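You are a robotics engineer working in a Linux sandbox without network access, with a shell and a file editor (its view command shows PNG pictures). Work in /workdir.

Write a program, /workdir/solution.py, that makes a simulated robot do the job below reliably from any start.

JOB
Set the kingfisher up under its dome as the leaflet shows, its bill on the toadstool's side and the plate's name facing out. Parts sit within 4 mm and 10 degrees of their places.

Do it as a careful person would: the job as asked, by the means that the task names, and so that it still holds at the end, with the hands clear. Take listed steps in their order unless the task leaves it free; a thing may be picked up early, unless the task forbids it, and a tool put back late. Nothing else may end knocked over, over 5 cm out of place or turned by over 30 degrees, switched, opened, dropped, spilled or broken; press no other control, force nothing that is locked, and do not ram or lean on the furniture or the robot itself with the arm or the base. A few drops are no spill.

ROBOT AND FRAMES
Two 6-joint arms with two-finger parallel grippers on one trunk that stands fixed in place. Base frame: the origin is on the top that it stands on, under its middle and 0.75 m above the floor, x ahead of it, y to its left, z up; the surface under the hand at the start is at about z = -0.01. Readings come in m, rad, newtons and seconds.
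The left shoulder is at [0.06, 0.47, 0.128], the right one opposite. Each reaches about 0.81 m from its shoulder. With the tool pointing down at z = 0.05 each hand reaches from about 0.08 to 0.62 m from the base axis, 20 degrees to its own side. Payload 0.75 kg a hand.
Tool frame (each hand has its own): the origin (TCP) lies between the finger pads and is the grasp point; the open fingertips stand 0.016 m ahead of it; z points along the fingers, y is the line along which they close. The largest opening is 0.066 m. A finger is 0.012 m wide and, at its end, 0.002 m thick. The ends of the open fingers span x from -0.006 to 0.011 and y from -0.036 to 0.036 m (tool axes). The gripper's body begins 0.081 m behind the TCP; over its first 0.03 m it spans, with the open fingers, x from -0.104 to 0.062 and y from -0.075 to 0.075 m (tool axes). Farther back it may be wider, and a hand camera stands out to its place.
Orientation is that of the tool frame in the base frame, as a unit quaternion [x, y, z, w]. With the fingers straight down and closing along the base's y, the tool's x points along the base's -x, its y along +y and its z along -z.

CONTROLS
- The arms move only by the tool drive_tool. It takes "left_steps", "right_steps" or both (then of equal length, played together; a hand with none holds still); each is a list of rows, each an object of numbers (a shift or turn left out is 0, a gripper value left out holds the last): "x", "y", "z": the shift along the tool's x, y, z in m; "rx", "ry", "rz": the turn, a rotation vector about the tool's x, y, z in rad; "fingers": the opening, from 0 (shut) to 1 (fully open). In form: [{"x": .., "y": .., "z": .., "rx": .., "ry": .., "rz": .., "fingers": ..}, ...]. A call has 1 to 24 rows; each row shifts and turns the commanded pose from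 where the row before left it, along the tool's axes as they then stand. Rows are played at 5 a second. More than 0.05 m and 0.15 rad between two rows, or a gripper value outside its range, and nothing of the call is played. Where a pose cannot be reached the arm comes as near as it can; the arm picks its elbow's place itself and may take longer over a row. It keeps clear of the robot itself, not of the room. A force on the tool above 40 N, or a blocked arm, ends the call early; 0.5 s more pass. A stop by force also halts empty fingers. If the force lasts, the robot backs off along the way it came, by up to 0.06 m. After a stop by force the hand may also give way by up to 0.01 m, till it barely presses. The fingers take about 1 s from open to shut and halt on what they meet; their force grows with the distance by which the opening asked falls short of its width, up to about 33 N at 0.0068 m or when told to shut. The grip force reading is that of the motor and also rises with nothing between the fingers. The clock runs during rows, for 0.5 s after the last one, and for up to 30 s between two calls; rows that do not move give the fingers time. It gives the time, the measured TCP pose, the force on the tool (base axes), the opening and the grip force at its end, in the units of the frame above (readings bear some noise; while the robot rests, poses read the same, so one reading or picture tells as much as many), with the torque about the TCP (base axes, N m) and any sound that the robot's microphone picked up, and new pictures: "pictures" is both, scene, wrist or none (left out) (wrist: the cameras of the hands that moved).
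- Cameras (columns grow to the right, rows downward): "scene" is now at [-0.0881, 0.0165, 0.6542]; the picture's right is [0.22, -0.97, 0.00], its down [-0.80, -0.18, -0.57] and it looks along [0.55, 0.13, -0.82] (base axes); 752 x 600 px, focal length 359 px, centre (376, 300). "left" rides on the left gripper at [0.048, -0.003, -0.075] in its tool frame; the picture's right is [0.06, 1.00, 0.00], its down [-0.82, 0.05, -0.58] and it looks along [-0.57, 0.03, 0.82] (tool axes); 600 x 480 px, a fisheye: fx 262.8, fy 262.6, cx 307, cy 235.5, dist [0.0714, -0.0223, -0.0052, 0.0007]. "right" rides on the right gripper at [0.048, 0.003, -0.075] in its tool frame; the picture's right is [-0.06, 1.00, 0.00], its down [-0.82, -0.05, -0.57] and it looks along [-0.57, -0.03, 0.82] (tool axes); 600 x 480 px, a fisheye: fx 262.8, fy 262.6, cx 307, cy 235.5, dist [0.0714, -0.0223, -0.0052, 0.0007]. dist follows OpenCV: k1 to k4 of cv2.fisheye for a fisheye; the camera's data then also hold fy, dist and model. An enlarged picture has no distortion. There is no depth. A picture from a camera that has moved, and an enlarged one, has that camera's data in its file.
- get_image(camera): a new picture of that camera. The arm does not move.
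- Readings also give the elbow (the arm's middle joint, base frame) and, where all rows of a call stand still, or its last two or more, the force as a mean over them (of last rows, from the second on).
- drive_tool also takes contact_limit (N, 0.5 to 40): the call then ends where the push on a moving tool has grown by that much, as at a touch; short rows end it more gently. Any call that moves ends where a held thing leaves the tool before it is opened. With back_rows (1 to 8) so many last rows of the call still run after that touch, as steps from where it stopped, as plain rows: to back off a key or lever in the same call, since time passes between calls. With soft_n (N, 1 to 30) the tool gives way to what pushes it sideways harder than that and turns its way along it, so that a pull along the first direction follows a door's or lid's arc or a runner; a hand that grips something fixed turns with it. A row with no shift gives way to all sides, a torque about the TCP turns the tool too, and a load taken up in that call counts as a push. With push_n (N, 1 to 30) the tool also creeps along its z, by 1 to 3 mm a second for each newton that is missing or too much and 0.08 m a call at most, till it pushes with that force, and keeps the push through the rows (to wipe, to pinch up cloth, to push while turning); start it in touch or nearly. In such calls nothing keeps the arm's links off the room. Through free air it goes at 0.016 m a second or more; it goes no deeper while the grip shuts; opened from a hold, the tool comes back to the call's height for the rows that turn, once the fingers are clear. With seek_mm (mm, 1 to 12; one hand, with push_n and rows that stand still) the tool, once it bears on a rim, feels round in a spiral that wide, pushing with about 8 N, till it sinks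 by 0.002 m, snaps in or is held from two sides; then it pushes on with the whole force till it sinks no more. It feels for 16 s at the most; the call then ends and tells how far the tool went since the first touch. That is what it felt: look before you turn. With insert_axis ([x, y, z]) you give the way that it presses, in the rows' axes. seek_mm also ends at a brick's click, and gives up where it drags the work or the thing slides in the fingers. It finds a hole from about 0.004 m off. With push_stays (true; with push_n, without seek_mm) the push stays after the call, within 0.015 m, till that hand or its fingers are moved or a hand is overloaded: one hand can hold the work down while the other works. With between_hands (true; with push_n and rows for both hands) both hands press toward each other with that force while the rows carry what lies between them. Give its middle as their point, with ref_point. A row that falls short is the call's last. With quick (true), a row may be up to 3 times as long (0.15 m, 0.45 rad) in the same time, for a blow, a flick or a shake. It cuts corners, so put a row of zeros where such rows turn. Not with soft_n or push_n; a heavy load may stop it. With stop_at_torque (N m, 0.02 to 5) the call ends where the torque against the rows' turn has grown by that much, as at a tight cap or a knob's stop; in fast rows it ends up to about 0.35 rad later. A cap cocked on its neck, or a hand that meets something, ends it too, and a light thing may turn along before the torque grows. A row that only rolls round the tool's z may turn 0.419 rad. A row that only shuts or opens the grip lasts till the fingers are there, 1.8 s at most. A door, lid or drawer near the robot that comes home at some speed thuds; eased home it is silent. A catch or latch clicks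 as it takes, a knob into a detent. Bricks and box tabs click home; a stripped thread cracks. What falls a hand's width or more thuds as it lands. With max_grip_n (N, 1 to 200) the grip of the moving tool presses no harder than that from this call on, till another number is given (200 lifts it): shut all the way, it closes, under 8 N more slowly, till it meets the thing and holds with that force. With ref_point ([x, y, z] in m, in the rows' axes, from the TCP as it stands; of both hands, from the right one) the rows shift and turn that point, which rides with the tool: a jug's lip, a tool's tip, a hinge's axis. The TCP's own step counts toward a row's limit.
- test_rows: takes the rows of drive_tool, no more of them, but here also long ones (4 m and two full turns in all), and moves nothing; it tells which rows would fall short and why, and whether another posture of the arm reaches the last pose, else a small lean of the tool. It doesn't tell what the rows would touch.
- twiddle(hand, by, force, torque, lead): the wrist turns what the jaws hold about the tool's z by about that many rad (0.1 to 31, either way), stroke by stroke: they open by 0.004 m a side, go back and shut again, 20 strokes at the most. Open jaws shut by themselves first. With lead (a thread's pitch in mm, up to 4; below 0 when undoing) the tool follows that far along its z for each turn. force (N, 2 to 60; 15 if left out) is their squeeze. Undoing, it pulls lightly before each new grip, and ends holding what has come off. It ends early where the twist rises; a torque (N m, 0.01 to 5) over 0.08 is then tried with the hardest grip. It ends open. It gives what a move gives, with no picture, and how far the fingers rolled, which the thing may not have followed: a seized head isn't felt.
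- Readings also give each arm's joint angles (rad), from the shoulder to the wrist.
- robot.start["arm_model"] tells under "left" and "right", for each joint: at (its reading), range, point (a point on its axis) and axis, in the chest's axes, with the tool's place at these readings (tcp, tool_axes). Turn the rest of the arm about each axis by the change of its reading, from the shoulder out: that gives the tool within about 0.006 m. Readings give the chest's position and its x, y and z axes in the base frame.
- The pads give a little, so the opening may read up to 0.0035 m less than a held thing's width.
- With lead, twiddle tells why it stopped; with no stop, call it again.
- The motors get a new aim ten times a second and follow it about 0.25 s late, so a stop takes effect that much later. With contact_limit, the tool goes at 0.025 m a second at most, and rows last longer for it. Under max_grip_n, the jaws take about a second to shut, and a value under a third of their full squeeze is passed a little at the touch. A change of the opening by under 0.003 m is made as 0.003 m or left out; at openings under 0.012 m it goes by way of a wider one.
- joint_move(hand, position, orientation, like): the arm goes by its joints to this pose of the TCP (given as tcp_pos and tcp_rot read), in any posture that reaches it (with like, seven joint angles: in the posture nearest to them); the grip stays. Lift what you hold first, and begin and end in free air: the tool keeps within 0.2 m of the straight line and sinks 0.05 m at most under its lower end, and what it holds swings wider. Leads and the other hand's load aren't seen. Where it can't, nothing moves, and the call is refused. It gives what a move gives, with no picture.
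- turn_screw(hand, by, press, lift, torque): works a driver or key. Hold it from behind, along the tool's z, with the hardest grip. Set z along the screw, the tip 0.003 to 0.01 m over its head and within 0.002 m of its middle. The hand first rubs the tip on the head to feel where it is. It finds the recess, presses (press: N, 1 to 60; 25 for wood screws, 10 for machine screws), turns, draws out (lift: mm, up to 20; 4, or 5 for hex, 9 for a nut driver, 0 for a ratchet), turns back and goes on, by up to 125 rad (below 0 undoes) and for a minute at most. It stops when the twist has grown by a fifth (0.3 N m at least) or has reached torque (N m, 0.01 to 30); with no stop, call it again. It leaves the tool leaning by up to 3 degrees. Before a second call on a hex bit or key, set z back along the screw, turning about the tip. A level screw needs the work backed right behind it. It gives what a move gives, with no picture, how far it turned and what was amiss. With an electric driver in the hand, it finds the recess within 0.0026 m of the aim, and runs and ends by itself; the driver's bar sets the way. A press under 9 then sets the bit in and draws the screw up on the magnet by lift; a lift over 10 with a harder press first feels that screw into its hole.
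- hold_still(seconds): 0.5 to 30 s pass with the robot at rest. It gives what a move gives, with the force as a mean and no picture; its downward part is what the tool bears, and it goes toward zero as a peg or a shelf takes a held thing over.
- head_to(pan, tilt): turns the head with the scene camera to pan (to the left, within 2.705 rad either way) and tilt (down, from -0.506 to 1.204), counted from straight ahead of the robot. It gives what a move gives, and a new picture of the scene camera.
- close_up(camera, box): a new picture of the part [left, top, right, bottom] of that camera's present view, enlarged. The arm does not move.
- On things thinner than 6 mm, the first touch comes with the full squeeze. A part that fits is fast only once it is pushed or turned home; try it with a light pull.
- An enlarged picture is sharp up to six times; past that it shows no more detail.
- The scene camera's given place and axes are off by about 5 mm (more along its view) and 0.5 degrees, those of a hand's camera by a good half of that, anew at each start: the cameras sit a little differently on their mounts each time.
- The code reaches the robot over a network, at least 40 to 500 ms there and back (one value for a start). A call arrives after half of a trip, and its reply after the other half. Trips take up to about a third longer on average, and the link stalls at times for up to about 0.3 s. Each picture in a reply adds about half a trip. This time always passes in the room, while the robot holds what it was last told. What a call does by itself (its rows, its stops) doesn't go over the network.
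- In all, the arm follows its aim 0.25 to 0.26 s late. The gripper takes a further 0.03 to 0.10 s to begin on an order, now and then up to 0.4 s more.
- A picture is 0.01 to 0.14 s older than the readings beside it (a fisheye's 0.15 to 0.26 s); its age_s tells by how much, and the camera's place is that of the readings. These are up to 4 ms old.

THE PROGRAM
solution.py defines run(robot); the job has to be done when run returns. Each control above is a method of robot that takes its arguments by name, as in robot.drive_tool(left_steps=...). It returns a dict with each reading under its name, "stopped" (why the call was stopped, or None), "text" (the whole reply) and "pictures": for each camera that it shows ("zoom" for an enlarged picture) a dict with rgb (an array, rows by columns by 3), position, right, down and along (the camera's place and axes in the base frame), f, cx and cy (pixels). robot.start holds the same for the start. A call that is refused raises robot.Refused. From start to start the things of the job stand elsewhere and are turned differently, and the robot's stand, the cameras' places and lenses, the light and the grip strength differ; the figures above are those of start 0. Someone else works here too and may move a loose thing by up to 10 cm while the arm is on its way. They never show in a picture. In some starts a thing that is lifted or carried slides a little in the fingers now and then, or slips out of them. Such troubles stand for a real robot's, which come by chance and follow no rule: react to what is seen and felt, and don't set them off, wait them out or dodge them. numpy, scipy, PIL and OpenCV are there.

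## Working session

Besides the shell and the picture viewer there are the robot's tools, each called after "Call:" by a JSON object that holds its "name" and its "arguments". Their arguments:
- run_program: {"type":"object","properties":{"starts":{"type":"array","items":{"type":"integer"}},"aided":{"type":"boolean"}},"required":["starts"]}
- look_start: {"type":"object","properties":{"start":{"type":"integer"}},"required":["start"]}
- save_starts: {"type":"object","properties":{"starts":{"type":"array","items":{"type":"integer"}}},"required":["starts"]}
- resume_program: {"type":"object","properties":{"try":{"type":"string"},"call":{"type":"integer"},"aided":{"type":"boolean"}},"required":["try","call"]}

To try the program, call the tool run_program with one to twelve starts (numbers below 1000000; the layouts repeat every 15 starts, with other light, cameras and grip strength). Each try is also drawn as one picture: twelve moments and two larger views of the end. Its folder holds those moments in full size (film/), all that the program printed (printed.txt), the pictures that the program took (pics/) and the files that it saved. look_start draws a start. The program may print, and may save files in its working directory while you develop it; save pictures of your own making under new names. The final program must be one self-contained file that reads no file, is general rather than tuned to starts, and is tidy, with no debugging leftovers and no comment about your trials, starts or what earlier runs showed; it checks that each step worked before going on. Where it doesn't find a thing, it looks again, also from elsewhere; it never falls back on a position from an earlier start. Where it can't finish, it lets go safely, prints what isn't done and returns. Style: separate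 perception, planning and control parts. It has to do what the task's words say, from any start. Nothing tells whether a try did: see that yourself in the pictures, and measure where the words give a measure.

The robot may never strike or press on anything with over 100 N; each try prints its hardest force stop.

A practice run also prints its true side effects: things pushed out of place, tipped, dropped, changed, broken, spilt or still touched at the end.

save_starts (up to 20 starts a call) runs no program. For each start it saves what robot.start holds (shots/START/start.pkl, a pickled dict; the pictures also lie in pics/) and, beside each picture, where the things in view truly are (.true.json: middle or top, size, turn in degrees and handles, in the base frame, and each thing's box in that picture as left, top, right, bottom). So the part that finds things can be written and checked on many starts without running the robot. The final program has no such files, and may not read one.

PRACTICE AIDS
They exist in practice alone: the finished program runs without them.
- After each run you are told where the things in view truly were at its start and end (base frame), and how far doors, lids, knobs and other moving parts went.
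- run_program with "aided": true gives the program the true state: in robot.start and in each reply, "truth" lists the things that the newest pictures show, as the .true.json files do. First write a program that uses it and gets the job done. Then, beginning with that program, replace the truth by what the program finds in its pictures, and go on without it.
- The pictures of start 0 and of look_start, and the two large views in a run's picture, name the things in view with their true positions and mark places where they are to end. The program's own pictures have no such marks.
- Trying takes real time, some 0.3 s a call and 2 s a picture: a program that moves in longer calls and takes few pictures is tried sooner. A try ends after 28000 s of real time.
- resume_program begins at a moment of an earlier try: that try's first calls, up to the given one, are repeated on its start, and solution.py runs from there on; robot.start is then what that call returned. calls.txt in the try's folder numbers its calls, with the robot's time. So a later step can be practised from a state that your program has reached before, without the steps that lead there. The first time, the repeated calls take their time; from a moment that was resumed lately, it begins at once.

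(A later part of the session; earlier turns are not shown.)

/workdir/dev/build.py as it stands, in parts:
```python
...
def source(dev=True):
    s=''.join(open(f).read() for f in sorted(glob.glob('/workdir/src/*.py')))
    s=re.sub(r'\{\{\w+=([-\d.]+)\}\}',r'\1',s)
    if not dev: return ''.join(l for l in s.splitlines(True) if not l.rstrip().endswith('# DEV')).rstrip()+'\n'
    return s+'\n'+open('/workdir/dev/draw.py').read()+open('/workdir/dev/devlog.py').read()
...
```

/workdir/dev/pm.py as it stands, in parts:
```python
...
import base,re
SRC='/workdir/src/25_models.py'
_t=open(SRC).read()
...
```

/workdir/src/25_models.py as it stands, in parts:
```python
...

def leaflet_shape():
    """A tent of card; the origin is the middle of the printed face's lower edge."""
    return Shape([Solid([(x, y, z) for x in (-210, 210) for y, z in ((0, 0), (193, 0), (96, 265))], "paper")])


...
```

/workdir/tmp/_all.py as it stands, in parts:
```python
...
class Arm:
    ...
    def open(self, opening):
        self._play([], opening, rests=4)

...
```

```bash
cd /workdir && W=150 dev/lg 015_start3 0 400 | cut -c1-135 | grep -v "leaflet\|seat\|grip" | awk '{print}' | sed -e 's/held.*\] \([0-9.]* \[[-0-9 ]*\]\)$/\1/' | cut -c1-110 | head -120
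```

```text
2 fingers [(0.81), (0.83)] [42.4 -3.8 -72]
4 plinth [341.3 141.3 19.2 0.1 -0.1 -91.9] [('plinth', 0.84)]
5 groundwork block [381.3 342.9 13.2 0.5 -0.3 -94] [('groundwork block', 0.89), ('bulrush', 0.86), ('bulrush',
6 bird block [242 372.2 12.7 0.5 -0.4 -94.6] [('bird block', 0.89), ('stump', 0.69), ('bird', 0.76), ('plate',
7 dome 0.85 [274.4 -47.1 -11.3 -0.1 -0.7 0]
11 stump sup [86 72] [-74.9 -0.1 -0.8 1.4 1.5 0.1] 53.00 [8 2 -1]
14 stump sup [86 69] [-74.9 -0 -0.8 -0.1 1.2 -0] 53.00 [0 0 5]
17 stump sup [82 65] [-74.9 -0 -0.6 0.2 1.1 -0.2] 53.00 [1 0 5]
20 stump sup [85 69] [-73.7 0.6 20.1 0.1 0.4 -0.7] 28.70 [1 0 -6]
24 stump sup [84 83] [2.7 -12.5 131.2 -2.8 -0.8 -1.8] 28.70 [-7 7 -3]
26 stump sup [81 85] [5.7 1.7 71.3 -0.1 -0.3 0.8] 28.70 [1 -0 3]
26 line 56.26 [-0.2 1.7 71.3]
28 stump sup [80 83] [5.4 1.2 25.2 0.1 0.6 0.3] 28.70 [3 -1 3]
28 line 10.00 [-0.7 1.2 25.2]
35 stump sup [79 80 83 78] [6.3 -0.1 17.5 -0.1 0.1 0.5] 28.70 [-4 4 0]
35 line 2.50 [0.2 -0.1 17.5]
37 stump sup [78 80] [7.4 1.2 13.7 0 1.2 1.1] 28.50 [5 -1 14]
37 lower 10.50 [1.1 1.2 13.7]
40 stump sup [79 81 83 79] [7.7 1.8 22.7 0.1 0.6 0.9] 28.50 [-0 1 -7]
45 stump sup [79 80 83 80] [6 -0.6 18.1 0.6 0.5 0.8] 28.50 [-7 6 0]
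45 line 2.50 [-0.1 -0.4 18.1]
47 stump sup [77 80] [6.7 0.5 13 1.1 1 1.2] 28.50 [-0 1 11]
47 lower 10.50 [0.4 0.7 13]
49 stump sup [77 80] [6.9 0.2 12.9 -0.3 2.5 3.8] 28.70 [-3 6 22]
49 lower -1.00 [0.3 0.2 12.9]
51 stump sup [78 80] [6.2 0.1 12.7 -0.5 0.1 4.3] 28.30 [-8 11 20]
51 lower -2.00 [0.2 0 12.7]
54 stump sup [79 80 82 77] [6.5 0.1 20.8 -1.1 -0.5 4] 28.30 [-1 0 -6]
57 stump sup [80 80 81 77] [5.5 -0.4 16.1 0.1 0.3 -0.2] 28.30 [-5 5 1]
57 line 2.50 [-0.6 -0.4 16.1]
59 stump sup [79 79] [6.5 0.5 12.6 0.4 0.6 0.1] 28.30 [-0 1 6]
59 lower 10.50 [0.3 0.6 12.6]
61 stump sup [76 77] [5.9 0.4 1.5 -0.8 -0.6 0.6] 27.90 [-0 0 5]
61 lower -1.00 [0.1 0.2 1.5]
63 stump sup [76 76] [6 0.3 0.3 -1 -1 0.5] 27.90 [-0 1 6]
63 lower -2.00 [0.3 0 0.3]
66 stump sup [74 77] [6.1 -0 -1 0.4 1.3 -0.1] 41.00 [-2 1 -6]
66 RESULT stump True [0.1 -0 -1 0.4 1.3 -0.1]
70 bulrush sup [87 73] [-60 0.1 -1.2 -1.4 0.8 0] 35.90 [7 -2 1]
73 bulrush sup [87 82] [-60 0 0.1 -0.2 -0.1 0] 35.90 [0 -0 5]
77 bulrush sup [87 84] [-60 -0 0.1 -0 -0 0] 35.90 [1 -0 5]
80 bulrush sup [87 84] [-60 -0 0.2 -0 -0 0] 35.90 [7 -3 -0]
83 bulrush sup [88 79] [-60 0.2 20.6 -0.1 -0.5 -0.2] 12.00 [1 1 -6]
86 bulrush sup [82 79] [19.8 29.1 158.4 2.2 -0.2 -46.4] 12.00 [-6 8 -6]
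90 bulrush sup [81 79] [25.1 38.1 98 -0.4 -0.2 -44.5] 12.00 [0 -1 2]
90 line 83.45 [-2 0.8 98]
92 bulrush sup [82 73] [23.6 38.2 37.8 -0.5 -0 -44.2] 12.00 [1 -2 4]
92 line 23.04 [-3.3 -0.3 37.8]
94 bulrush sup [82 74] [26.4 36.8 25 0 -0.1 -44.7] 12.00 [1 -1 4]
94 line 10.00 [-0.3 0.8 25]
97 bulrush sup [82 84 74 65] [26.3 36.6 17.8 0 -0.1 -44.7] 12.00 [1 -0 4]
97 line 2.50 [-0.2 0.6 17.8]
99 bulrush sup [83 74] [25.6 35.4 11.8 0.3 -0.3 -44.9] 12.00 [2 -2 5]
99 lower 10.50 [0.2 -0.6 11.8]
101 bulrush sup [84 71] [25.7 35.9 0.5 0.5 -0.4 -44.6] 12.00 [0 1 6]
101 lower -1.00 [-0 -0.2 0.5]
104 bulrush sup [85 75] [26 36 -0.2 0.6 0.1 -45] 23.90 [0 -1 -6]
104 RESULT bulrush True [-0 -0 -0.2 0.6 0.1 -45]
107 bulrush sup [87 73] [0 0 -0.2 -0.4 0.1 0] 35.90 [5 -1 -2]
110 bulrush sup [88 82] [0 0 0.1 -0.2 0 0] 35.90 [1 1 6]
113 bulrush sup [88 83] [0 0 -0 -0.2 0 0] 35.90 [1 0 4]
115 bulrush sup [87 83] [0 0 -0 -0.2 0 0] 35.90 [-6 3 -2]
118 bulrush sup [87 78] [1.5 0.6 20.3 -0.4 0.3 -0.3] 12.00 [1 -0 -6]
120 bulrush sup [79 70] [-23.3 33.9 80.3 1.1 -0.6 -30.4] 12.00 [-3 3 1]
122 bulrush sup [85 67] [-23.2 37.2 25.8 0.3 -0 -29.2] 12.00 [2 0 5]
122 line 10.00 [-1.6 0.5 25.8]
131 bulrush sup [85 83 67 70] [-22.1 36.5 18.2 -0.1 0.1 -29.2] 11.80 [-6 6 -2]
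131 line 2.50 [-0.4 0.4 18.2]
133 bulrush sup [85 67] [-22.3 35.9 11 -0.3 -0.2 -29.2] 12.00 [0 -1 4]
133 lower 10.50 [-0.2 -0.3 11]
135 bulrush sup [86 64] [-22.3 36.2 0.1 -0.3 -0.7 -28.7] 12.00 [-2 0 7]
135 lower -1.00 [-0.2 0 0.1]
138 bulrush sup [83 65] [-22 36.1 -0 -0.1 -0.1 -30] 23.90 [1 -2 -6]
138 RESULT bulrush True [-0 0.1 -0 -0.1 -0.1 -30]
141 toadstool sup [86 50] [60 0.1 -1 -2 -0.4 -0] 46.90 [8 -6 1]
144 toadstool sup [87 65] [60 0 -0.3 -0.6 -0.5 -0] 46.90 [1 -0 4]
153 toadstool sup [86 49] [60 0.1 -0.8 -1.2 -0.6 -0] 46.90 [8 -6 -1]
156 toadstool sup [86 54] [59.9 0.1 -0.3 -0.6 -0.6 -0] 46.90 [0 -2 3]
159 toadstool sup [87 53] [59.8 4.6 13.7 -1.5 -0.4 -0.1] 22.60 [1 0 -7]
161 toadstool sup [73 61] [-23.2 -39.1 44.9 0.4 -0.2 -29.5] 22.60 [-4 8 -1]
164 toadstool sup [72 65] [-20.4 -37.1 26.1 0.8 0.1 -29.9] 22.60 [5 -8 -2]
164 line 10.00 [-0.9 0.7 26.1]
173 toadstool sup [71 80 60 0] [-19.6 -38.4 17.5 0.6 0.3 -30.1] 22.60 [-4 7 -2]
173 line 2.50 [0.4 0 17.5]
175 toadstool sup [70 61] [-19.5 -38.6 11.5 -0.2 0.3 -30] 22.60 [1 -1 5]
175 lower 10.50 [0.7 -0.4 11.5]
177 toadstool sup [71 58] [-19.3 -38.9 11.5 -4.5 2 -30.1] 22.60 [1 0 13]
177 lower -1.00 [0.8 -1.7 11.5]
179 toadstool sup [71 61] [-18.5 -38.2 14.2 -13.8 5 -30.1] 22.60 [3 -2 15]
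179 lower -2.00 [1.1 -3.2 14.7]
182 toadstool sup [73 79 63 0] [-18 -39 23.2 -13.6 5.1 -30.7] 22.60 [-0 1 -6]
188 toadstool sup [62 84 65 0] [-25.1 -37.8 15.1 0.6 0.6 -29.4] 22.60 [4 -7 -3]
188 line 2.50 [-4.7 -2.3 15.1]
192 toadstool sup [70 84 64 0] [-20.6 -38.4 17.3 -0.1 1 -29.8] 22.60 [-2 7 2]
192 line 2.50 [-0.6 -0.7 17.3]
195 toadstool sup [69 83 63 0] [-19.7 -38 17.5 -0.1 1.1 -29.8] 22.60 [-4 8 1]
195 line 2.50 [-0 0.1 17.5]
197 toadstool sup [68 62] [-19.2 -37.7 12.4 -2.4 1.8 -29.6] 22.60 [-1 0 7]
197 lower 10.50 [0.2 -0 12.4]
199 toadstool sup [65 56] [-19.5 -37.8 3.8 -7.2 3 -29.5] 22.60 [-7 5 12]
199 lower -1.00 [0.1 -1.6 3.9]
201 toadstool sup [65 58] [-19.7 -38.1 3.8 -6.9 2.8 -29.7] 22.60 [-5 6 13]
201 lower -2.00 [0.1 -1.9 3.9]
204 toadstool sup [73 70] [-20 -38.1 0.2 1.5 0.2 -30] 34.60 [4 -8 -3]
204 RESULT toadstool True [-0 -0.1 0.2 1.5 0.2 -30]
208 bird sup [86 39] [-0.7 0 1.2 -0.3 -6 0.1] 45.60 [9 1 -0]
211 bird sup [86 48] [-0.6 0 -0.4 0 -5.7 -0.1] 45.60 [0 2 5]
214 bird sup [84 47] [-0.6 0 -0.4 -0.1 -5.6 0] 45.60 [1 2 4]
218 bird sup [83 88 58 72] [-0.6 0.1 21.4 -0.1 -5.6 -0.2] 21.50 [1 -1 -7]
222 bird sup [77 85 77 81 60 65] [-1.2 -19.9 141.5 -2.4 0.4 -2.5] 21.50 [-6 6 -3]
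225 bird sup [83 83 82 83 59 58] [-0.9 3 83.4 -0.3 0.3 0.8] 21.50 [1 -1 5]
225 line 35.48 [-1 2.9 51.4]
230 bird sup [85 82 81 79 59 64] [-1.3 1.2 55.3 0.3 0.2 0.4] 21.50 [8 -6 -0]
230 line 10.00 [-1.3 1.2 23.3]
239 bird sup [86 82 80 80 55 62] [0.1 0.6 48.4 1.2 0.3 -0.2] 21.50 [-4 6 -2]
239 line 2.50 [-0 0.8 16.4]
242 bird sup [86 81 79 76 51 65] [-0.5 0.3 44 0.6 0.7 0.1] 21.50 [2 -1 9]
242 lower 9.50 [-0.7 0.4 12]
245 bird sup [86 82 75 70 49 67] [-0.9 -0 32.2 3.3 -4.1 0.1] 21.50 [0 0 4]
245 lower -1.00 [0.1 0.8 0.3]
```

```bash
cd /workdir && python3 - <<'EOF'
import re
s=open('src/25_models.py').read();s=re.sub(r'\{\{\w+=([-\d.]+)\}\}',r'\1',s);print(s[:s.index('def leaflet_shape')] if 'def leaflet_shape' in s else s)
EOF
grep -h "  line 2.5\|  lower\|RESULT" runs/015_start1/log.txt | cut -d']' -f2- | sed 's/  */ /g' | tr '\n' ';' | sed 's/RESULT \([a-z]*\)[^;]*;/\1\n/g'; echo;  grep -h "  line 2.5\|  lower\|RESULT" runs/015_start2/log.txt | cut -d']' -f2- | sed 's/  */ /g' | tr '\n' ';' | sed 's/RESULT \([a-z]*\)[^;]*;/\1\n/g'
```

```text
# Limits of each colour's log brightness, log red/green and log blue/green.
COLOURS = {
    "table": ((4.2, 5.1), (-0.12, 0.0), (-0.40, -0.24)),
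    "wood": ((3.8, 5.6), (0.22, 0.55), (-0.90, -0.42)),
    "moss": ((3.2, 5.0), (-0.2, 0.03), (-1.3, -0.45)),
    "ebony": ((2.5, 4.2), (0.02, 0.35), (-0.4, 0.0)),
    "hole": ((0.0, 3.4), (-0.2, 0.4), (-0.8, 0.1)),
    "bark": ((2.9, 4.45), (0.15, 0.5), (-0.7, -0.2)),
    "stem": ((3.0, 4.7), (-0.15, 0.15), (-1.6, -0.55)),
    "cap": ((3.0, 5.2), (0.7, 2.2), (-0.6, 0.1)),
    "cream": ((3.7, 5.6), (0.02, 0.4), (-0.6, -0.12)),
    "brass": ((3.0, 5.4), (0.05, 0.7), (-2.0, -0.7)),
    "blue": ((2.4, 5.0), (-1.9, -0.2), (-0.2, 0.4)),
    "rust": ((3.2, 4.9), (0.3, 1.0), (-1.3, -0.4)),
    "horn": ((2.5, 4.1), (-0.05, 0.35), (-0.5, 0.0)),
    "wire": ((3.0, 5.6), (-0.15, 0.4), (-0.8, 0.0)),
    "finger": ((0.0, 4.0), (-0.1, 0.2), (-0.5, 0.05)),
    "paper": ((4.8, 5.7), (0.03, 0.2), (-0.3, -0.08)),
    "glass": ((0.0, 9.0), (-9.0, 9.0), (-9.0, 9.0)),
    "glass rim": ((0.0, 9.0), (-0.25, 0.1), (-0.5, 0.0)),
}
TONE_TOLERANCE = np.array([0.2, 0.05, 0.08])
TABLE_RGB = np.array([112.0, 120.0, 85.0])

# Places on the plinth, in mm from the middle of the moss; the plate's slot is on the -y side.
MORTISE = (6, 0)
RUSH_HOLES = ((-22, 36), (26, 36))
TOADSTOOL_HOLE = (-20, -38)
SLOT = (0, -78.5)
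RIM_LEVEL = -7
WIRE_Y = 6.5
STUMP_HEIGHT = 32
KNOB = 182.8


def plinth_shape():
    solids = [turned([(92, -30), (92, -26.4)], "ebony", sides=48),
              turned([(89.1, -26.4), (89.1, -9.2), (87.9, RIM_LEVEL)], "ebony", sides=48),
              turned([(62, RIM_LEVEL), (62, 0)], "moss", sides=24)]
    holes = [Hole(oblong(8.35, 5.3, -1.2, MORTISE)), Hole(oblong(15.7, 2.7, RIM_LEVEL - 1.2, SLOT)),
             Hole(ring(3.3, -1.2, at=TOADSTOOL_HOLE))]
    return Shape(solids, holes + [Hole(ring(2.25, -1.2, at=at)) for at in RUSH_HOLES], margin=-0.5)


def block_shape(half_length, half_width):
    return Shape([box((-half_length, half_length), (-half_width, half_width), (-24, 0), "wood", True)],
                 margin=-0.5)


def stump_shape():
    """Two seven-sided columns make the fourteen ridges."""
    tiers = ([(18.7, 0), (15.8, 6.6)], [(15.8, 6.6), (15.8, 32)])
    solids = [turned(tier, "bark", sides=7, phase=phase)
              for tier in tiers for phase in (0.25, 0.75)]
    solids.append(box((-8, 8), (-4.9, 4.9), (-14.9, 0), "wood"))
    return Shape(solids, [Hole(ring(1.7, 30.9, at=(0, y))) for y in (-WIRE_Y, WIRE_Y)],
                 margin=0.2, ragged=True)


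def bulrush_shape():
    return Shape([turned([(1.3, -15), (2, -13.5), (2, 0)], "stem", sides=12),
                  turned([(4.4, 0), (4.4, 3.8)], "stem"),
                  turned([(2, 3.8), (2, 66.3)], "stem", sides=12),
                  turned([(4.1, 66.3), (6.4, 69), (6.4, 96.8), (2.9, 101)], "bark"),
                  turned([(0.8, 101), (0.8, 109.7)], "stem", sides=8)], margin=0.5, lathed=True)


def toadstool_shape():
    cap = [(9.2, 18), (11.5, 20), (11.9, 23), (11.7, 27), (8.5, 31), (3.3, 34)]
    return Shape([turned([(1.9, -15), (3, -13.3), (3, 0)], "cream"),
                  turned([(6.5, 0), (5, 6.6)], "cream"),
                  turned([(5, 6.6), (4.7, 18)], "cream"),
                  turned(cap, "cap")], margin=0.5, ragged=True, lathed=True)


def bird_shape():
    """The bill points along -x; the wires hang from the origin."""
    tail, nape = (28.3, 0, 5.2), (-18.2, 0, 56.7)
    solids = [limb(tail, nape, [(0.02, -1, 3.2, 7), (0.2, -0.7, 10.4, 11.2), (0.42, -1.3, 14.3, 14.8),
                                (0.68, -2, 15.4, 17.3)], "blue", 16),
              limb(tail, nape, [(0.6, -2.9, 15.6, 13.3), (0.8, -2.4, 9.4, 13.4), (1, -0.8, 9.3, 10.5)], "blue", 16),
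              limb(tail, nape, [(0.12, -8.3, 2, 3), (0.36, -9.8, 8.6, 10.9), (0.56, -8.1, 10.3, 12.6), (0.95, -10.2, 4, 5)], "rust", 16),
              egg((-19.2, 0, 60.3), (12.5, 11.5, 11.6), "blue"),
              limb((-31, 0, 59.8), (-51.2, 0, 57.2), [(0, 0, 3.4, 3.5), (1, 0, 0.6, 0.6)], "horn", 6)]
    for side in (-1, 1):
        ankle = np.array([0.1, side * 5.4, 2])
        solids.append(turned([(1.1, -14), (1.5, -13), (1.5, 0)], "wire", sides=12, at=(0, side * WIRE_Y)))
        solids.append(rod(ankle, (5.6, side * 5.5, 12), 0.8, "horn"))
        solids += [rod(ankle, ankle + toe, 0.5, "horn")
                   for toe in ((-5.4, -2.5, 0.1), (-6.6, 0, 0.1), (-5.4, 2.5, 0.1), (3.8, 0, 0.1))]
    return Shape(solids, margin=0.5, ragged=True)


def plate_shape():
    return Shape([box((-22.7, 22.7), (-1.9, 1.9), (0.2, 17.9), "brass", True),
                  box((-15, 15), (-1.9, 1.9), (-9.3, 0.2), "brass")], margin=0.5)


def dome_shape():
    bell = [(66.9, 0)] + [(66.9 * np.cos(angle), 99.3 + 62.8 * np.sin(angle)) for angle in np.linspace(0, 1.45, 12)]
    knob = egg((0, 0, KNOB), (14, 14, 13.2), "glass")
    return Shape([turned(bell, "glass", sides=36), knob, turned([(12, 162), (9, 174)])],
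                 [GlassRim(ring(65.8, 1.1, 48))], clear=True, lathed=True)



 line 2.50 [ 0.4 -0.3 18.6]; lower 10.50 [ 0.2 -0.2 10.1]; lower -1.00 [-0.1 -0.1 -0. ]; stump
 line 2.50 [ 0.3 -0.1 17.2]; lower 10.50 [ 0.7 0.1 12.4]; lower -1.00 [0.7 0.2 0.4]; bulrush
 line 2.50 [-0. -0.1 17.5]; lower 10.50 [-0.5 -0.2 10.8]; lower -1.00 [-0.4 -0.2 1.1]; lower -2.00 [-0.3 0.3 0.2]; bulrush
 line 2.50 [-0.7 0.6 17.9]; line 2.50 [ 0.9 0. 17.5]; lower 10.50 [ 0.5 0.1 12.2]; lower -1.00 [-0.9 -0.2 0.6]; toadstool
 line 2.50 [-0. -0.2 15.4]; lower 9.50 [-0.3 0.2 9.6]; lower -1.00 [-0. 0.4 0.1]; bird
 line 2.50 [-2. 0. 11.1]; line 2.50 [-0.1 0.7 11.6]; lower 4.50 [3.9 1.6 8.4]; line 2.50 [-0.4 -0.1 11.8]; lower 4.50 [-0.7 1. 7.7]; line 2.50 [-0.5 -0.2 11.2]; lower 4.50 [2.2 0.6 7.3]; lower -1.00 [0.2 2.6 0.3]; plate
 line 2.50 [-0.6 0.4 7.9]; lower 2.50 [-1.5 1.3 2.3]; lower -1.00 [-0.5 0.3 1.5]; lower -2.00 [ 0. -1. 1.4]; dome

 line 2.50 [ 0.1 -0.2 17.9]; lower 10.50 [ 0.3 0.5 10. ]; lower -1.00 [ 0.2 0.5 -0.1]; stump
 line 2.50 [-0.1 -0.2 17.7]; lower 10.50 [ 0.1 0.4 10.8]; lower -1.00 [0.2 0.3 0.6]; bulrush
 line 2.50 [ 0.7 -0.1 17.7]; lower 10.50 [ 0.2 -0.4 9.9]; lower -1.00 [ 0. -0.3 -0. ]; bulrush
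 line 2.50 [ 0. 0.3 18. ]; lower 10.50 [-0. -0.6 10.4]; lower -1.00 [ 0.2 -0.4 0.7]; toadstool
 line 2.50 [-0.3 -0.4 15.7]; lower 9.50 [-0.6 -0.3 8.9]; lower -1.00 [-0.5 0.3 -0.3]; bird
 plate
 plate
 plate
 plate
 line 2.50 [ 1.5 0.2 15.5]; line 2.50 [ 1.4 -0.7 16.8]; line 2.50 [ 0.4 0.1 15.6]; lower 4.50 [-6.8 -0.8 10.6]; line 2.50 [ 1.1 0.4 15.5]; line 2.50 [ 1.1 -0.1 14.2]; line 2.50 [-0.4 -0.1 15.5]; lower 4.50 [-6.5 -0.7 10.9]; line 2.50 [ 0. -0.2 15.1]; lower 4.50 [-8. -1. 9.9]; line 2.50 [-0.1 -0.7 13.6]; lower 4.50 [-7.3 -1.2 10.5]; plate
 line 2.50 [ 1.6 -0.1 10.1]; line 2.50 [-0.1 0.2 11.9]; lower 4.50 [0.6 0.6 5.3]; lower -1.00 [-0.3 0.5 0.1]; plate
```

```bash
cd /workdir && cat src/30_track.py
```

```text
# ----------------------------------------------------------------------------
# Perception: fitting shapes to the edges in pictures
# ----------------------------------------------------------------------------

def tones(rgb):
    """Log brightness, log red/green and log blue/green."""
    logs = np.log(np.asarray(rgb, np.float32) + 10)
    return np.stack([logs.mean(-1), logs[..., 0] - logs[..., 1], logs[..., 2] - logs[..., 1]], -1)


def likeness(tone, limits):
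    """1 for a tone within a colour's limits, falling to 0 outside them."""
    outside = np.maximum(np.maximum(limits[..., 0] - tone, tone - limits[..., 1]), 0)
    return np.exp(-0.5 * ((outside / TONE_TOLERANCE) ** 2).sum(-1))


class Body:
    """Something with a pose: a thing with a shape, or a camera without one.

    The pose of a body that rides on another is given in that one's frame.
    """

    def __init__(self, name, shape, pose=IDENTITY, rides_on=None):
        self.name, self.shape, self.local, self.rides_on = name, shape, pose, rides_on

    @property
    def pose(self):
        return self.local if self.rides_on is None else self.rides_on.pose @ self.local

    @pose.setter
    def pose(self, pose):
        self.local = pose if self.rides_on is None else inverse(self.rides_on.pose) @ pose

    def ride_on(self, carrier):
        pose, self.rides_on = self.pose, carrier
        self.pose = pose

    def chain(self):
        """The body and all that carries it."""
        return [self] + ([] if self.rides_on is None else self.rides_on.chain())


class View:
    """A picture without distortion, and the body of the camera that took it."""

    def __init__(self, picture, camera, gains=1.0):
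        self.rgb = np.asarray(picture["rgb"], np.float32) * np.float32(gains)
        self.smooth = cv2.GaussianBlur(self.rgb, (0, 0), 0.7)
        self.f = picture["f"]
        self.centre = np.array([picture["cx"], picture["cy"]]) - 0.5
        self.size = np.array(self.rgb.shape[1::-1])
        self.camera = camera

    def project(self, points):
        local = apply(inverse(self.camera.pose), points)
        return self.centre + self.f * local[..., :2] / np.maximum(local[..., 2:], 1e-4)

    def holds(self, pixels, border=0):
        return ((pixels >= border) & (pixels <= self.size - 1 - border)).all(-1)

    def on_level(self, pixels, z):
        """The points at height z that the pixels show."""
        pixels, pose = np.asarray(pixels, float), self.camera.pose
        rays = np.concatenate([(pixels - self.centre) / self.f, np.ones_like(pixels[..., :1])], -1)
        rays = rays @ pose[:3, :3].T
        return pose[:3, 3] + rays * (z - pose[2, 3]) / np.minimum(rays[..., 2:], -1e-3)

    def colours_at(self, pixels):
        flat = pixels.reshape(len(pixels), -1, 2).astype(np.float32)
        found = cv2.remap(self.smooth, flat, None, cv2.INTER_LINEAR, borderMode=cv2.BORDER_REPLICATE)
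        return found.reshape(pixels.shape[:-1] + (3,))

    def mask(self, colour):
        return (likeness(tones(self.smooth), np.array(COLOURS[colour])) > 0.7).astype(np.uint8)


class Trace:
    """The edge points of one body that a view should show, and the picture's edges near them."""

    SPACING = 5

    def __init__(self, view, body, others):
        self.view, self.body = view, body
        pose, eye = body.pose, view.camera.pose[:3, 3]
        found = [edges.seen_from(apply(inverse(pose), eye)) for edges in body.shape.traced]
        group = np.concatenate([np.full(len(f[0]), i) for i, f in enumerate(found)])
        points, tangents, outward, outline = (np.concatenate(column) for column in zip(*found))
        pixels = view.project(apply(pose, points))
        keep = np.flatnonzero(view.holds(pixels, 5))
        cells = np.c_[pixels[keep] // self.SPACING, group[keep]] @ [1, 1e3, 1e6]
        keep = keep[np.unique(cells, return_index=True)[1]]
        hidden, blends = self._sight(eye, apply(pose, points[keep]), group[keep], others)
        hidden |= blends & body.shape.ragged
        keep = keep[~hidden]
        self.points, self.pixels, self.group = points[keep], pixels[keep], group[keep]
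        self.contrasts = outline[keep] & ~blends[~hidden] & (not body.shape.clear)
        along = unit(view.project(apply(pose, self.points + 1e-4 * tangents[keep])) - self.pixels)
        out = view.project(apply(pose, self.points + 1e-4 * unit(outward[keep]))) - self.pixels
        normals = np.c_[along[:, 1], -along[:, 0]]
        self.normals = normals * np.where((normals * out).sum(1) < 0, -1, 1)[:, None]

    def _sight(self, eye, points, group, others):
        """Which points are hidden, and which lie before a background of their own colour."""
        traced = self.body.shape.traced
        colours = np.array([edges.colour for edges in traced])[group]
        reach, rays = length(points - eye), unit(points - eye)
        hidden, blends = np.zeros(len(points), bool), np.zeros(len(points), bool)
        behind = np.full(len(points), np.inf)
        for body in [self.body] + [other for other in others if other is not self.body]:
            if body.shape.clear or body is self.view.camera.rides_on:
                continue
            own, back = body is self.body, inverse(body.pose)
            local_eye, local_rays = apply(back, eye), rays @ back[:3, :3].T
            for solid in body.shape.solids:
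                entry, leave = solid.stretch(local_eye, local_rays,
                                             -0.03 * MM if own else body.shape.margin)
                hit = entry < leave
                slack = np.where(own & (colours == "hole"), 8 * MM, 0.05 * MM)
                hidden |= hit & (entry < reach - slack)
                nearest = hit & (entry < behind)
                behind[nearest] = entry[nearest]
                blends[nearest] = colours[nearest] == solid.colour
        return hidden, blends

    def search(self, reach):
        """Find the likeliest edges within `reach` pixels across each point."""
        steps = np.arange(-reach - 5, reach + 6)
        along = self.normals[:, ::-1] * [1, -1]
        grid = (self.pixels[:, None, None] + steps[:, None, None] * self.normals[:, None, None]
                + np.linspace(-3, 3, 5)[:, None] * along[:, None, None])
        profile = self.view.colours_at(grid).mean(2)
        level = uniform_filter1d(profile.mean(-1), 9, axis=1) + 20
        jump = length(np.gradient(profile, axis=1))
        limits = np.array([COLOURS[edges.colour] for edges in self.body.shape.traced])[self.group]
        own = likeness(tones(uniform_filter1d(profile, 3, axis=1)), limits[:, None])
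        band = np.array([isinstance(edges, GlassRim) for edges in self.body.shape.traced])[self.group]
        if band.any():
            jump[band] = self._paleness(profile[band])
            own[band] = np.roll(own[band], -3, axis=1)
        before, middle, after = jump[:, 4:-6], jump[:, 5:-5], jump[:, 6:-4]
        strength = (middle / level[:, 5:-5]) ** 2
        faint = 0.015 if self.body.shape.clear else 0.04
        score = strength / (strength + faint ** 2) * (0.03 + 0.97 * own[:, 2:-8])
        score *= 1 - 0.7 * self.contrasts[:, None] * own[:, 8:-2]
        score *= (middle >= before) & (middle > after) & self.view.holds(grid[:, 5:-5, 2], 2)
        best = np.argsort(-score, axis=1)[:, :5]
        fraction = 0.5 * (before - after) / np.minimum(before - 2 * middle + after, -1e-6)
        self.offsets = np.take_along_axis(steps[5:-5] + np.clip(fraction, -0.5, 0.5), best, 1)
        self.scores = np.take_along_axis(score, best, 1)

    def _paleness(self, profile):
        """By how much a band as wide as the dome's rim is paler than both its sides."""
        depth = length(self.body.pose[:3, 3] - self.view.camera.pose[:3, 3])
        half = int(np.clip(0.5 * GlassRim.WIDTH * self.view.f / depth + 2, 2, 5))
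        pale = gaussian_filter1d(profile @ (-0.2, 0.3, 0.7), 0.3 * half, axis=1)
        inner, outer = np.roll(pale, half, axis=1), np.roll(pale, -half, axis=1)
        return np.maximum(pale - (inner + outer) / 2 - 0.35 * abs(inner - outer), 0)

    def pulls(self, blur):
        """How far each point is drawn along its normal (pixels), and with what weight."""
        moved = self.view.project(apply(self.body.pose, self.points)) - self.pixels
        gaps = self.offsets - (moved * self.normals).sum(1)[:, None]
        votes = self.scores ** 2 * np.exp(-0.5 * (gaps / blur) ** 2)
        total = votes.sum(1)
        return (votes * gaps).sum(1) / (total + 1e-12), total / (total + 0.08)

    def slopes(self, free):
        """How each point moves along its normal as each free body shifts and turns."""
        camera, points = self.view.camera.pose, apply(self.body.pose, self.points)
        local = apply(inverse(camera), points)
        depth = np.maximum(local[:, 2:], 1e-3)
        push = np.c_[self.normals, -(self.normals * local[:, :2] / depth).sum(1)]
        push = (push * self.view.f / depth) @ camera[:3, :3].T
        columns = []
        for body in free:
            sign = int(body in self.body.chain()) - int(body in self.view.camera.chain())
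            columns.append(sign * np.c_[push, np.cross(points - body.pose[:3, 3], push)])
        return np.hstack(columns)


class Belief:
    """How far a body may be from its expected pose (else its present one), in mm and degrees.

    Shift and turn count along the axes of `frame` (given in the body's own) and about its origin.
    """

    def __init__(self, body, shift, turn, frame=IDENTITY, expected=None):
        self.body, self.frame = body, frame
        self.expected = body.local if expected is None else expected
        self.spread = np.r_[np.broadcast_to(shift, 3) * MM, np.broadcast_to(turn, 3) * DEG]
        if body.shape is not None and body.shape.lathed:
            self.spread[5] = 0.01 * DEG

    def terms(self):
        """The scaled deviation from the expected pose, and its slopes."""
        error = difference(inverse(self.expected @ self.frame) @ self.body.local @ self.frame, np.eye(4))
        pose = self.body.pose
        frame = pose @ self.frame
        axes, arm = frame[:3, :3].T, frame[:3, 3] - pose[:3, 3]
        slopes = np.block([[axes, np.cross(arm, axes)], [np.zeros((3, 3)), axes]])
        return error / self.spread, slopes / self.spread[:, None]


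def fit(views, traced, others, beliefs, reaches=(16, 8, 4, 3)):
    """Move the bodies of `beliefs` till the edges of `traced` lie on those in the views.

    `others` only hide things. Returns the traces of the last pass.
    """
    free = [belief.body for belief in beliefs]
    traces = []
    for reach in reaches:
        traces = [Trace(view, body, traced + others) for view in views for body in traced]
        traces = [trace for trace in traces if len(trace.points)]
        for trace in traces:
            trace.search(reach)
        for blur in np.geomspace(0.6 * reach, max(0.2 * reach, 0.8), 6 if free else 0):
            normal, right = np.zeros((6 * len(free),) * 2), np.zeros(6 * len(free))
            for trace in traces:
                pull, weight = trace.pulls(blur)
                slopes = trace.slopes(free)
                weighted = slopes.T * weight / (0.5 + blur) ** 2
                normal += weighted @ slopes
                right += weighted @ pull
            for i, belief in enumerate(beliefs):
                error, slopes = belief.terms()
                block = slice(6 * i, 6 * i + 6)
                normal[block, block] += slopes.T @ slopes
                right[block] -= slopes.T @ error
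            steps = np.linalg.solve(normal, right).reshape(-1, 6)
            for body, step in sorted(zip(free, steps), key=lambda pair: -len(pair[0].chain())):
                body.pose = nudged(body.pose, step[:3], step[3:])
    return traces


def support(traces, body=None, view=None):
    """The share of the expected edge points (of one body, in one view) that the pictures confirm."""
    weights = [trace.pulls(1.5)[1] for trace in traces if body in (None, trace.body) and view in (None, trace.view)]
    return sum(weight.sum() for weight in weights) / (sum(map(len, weights)) + 8)
```

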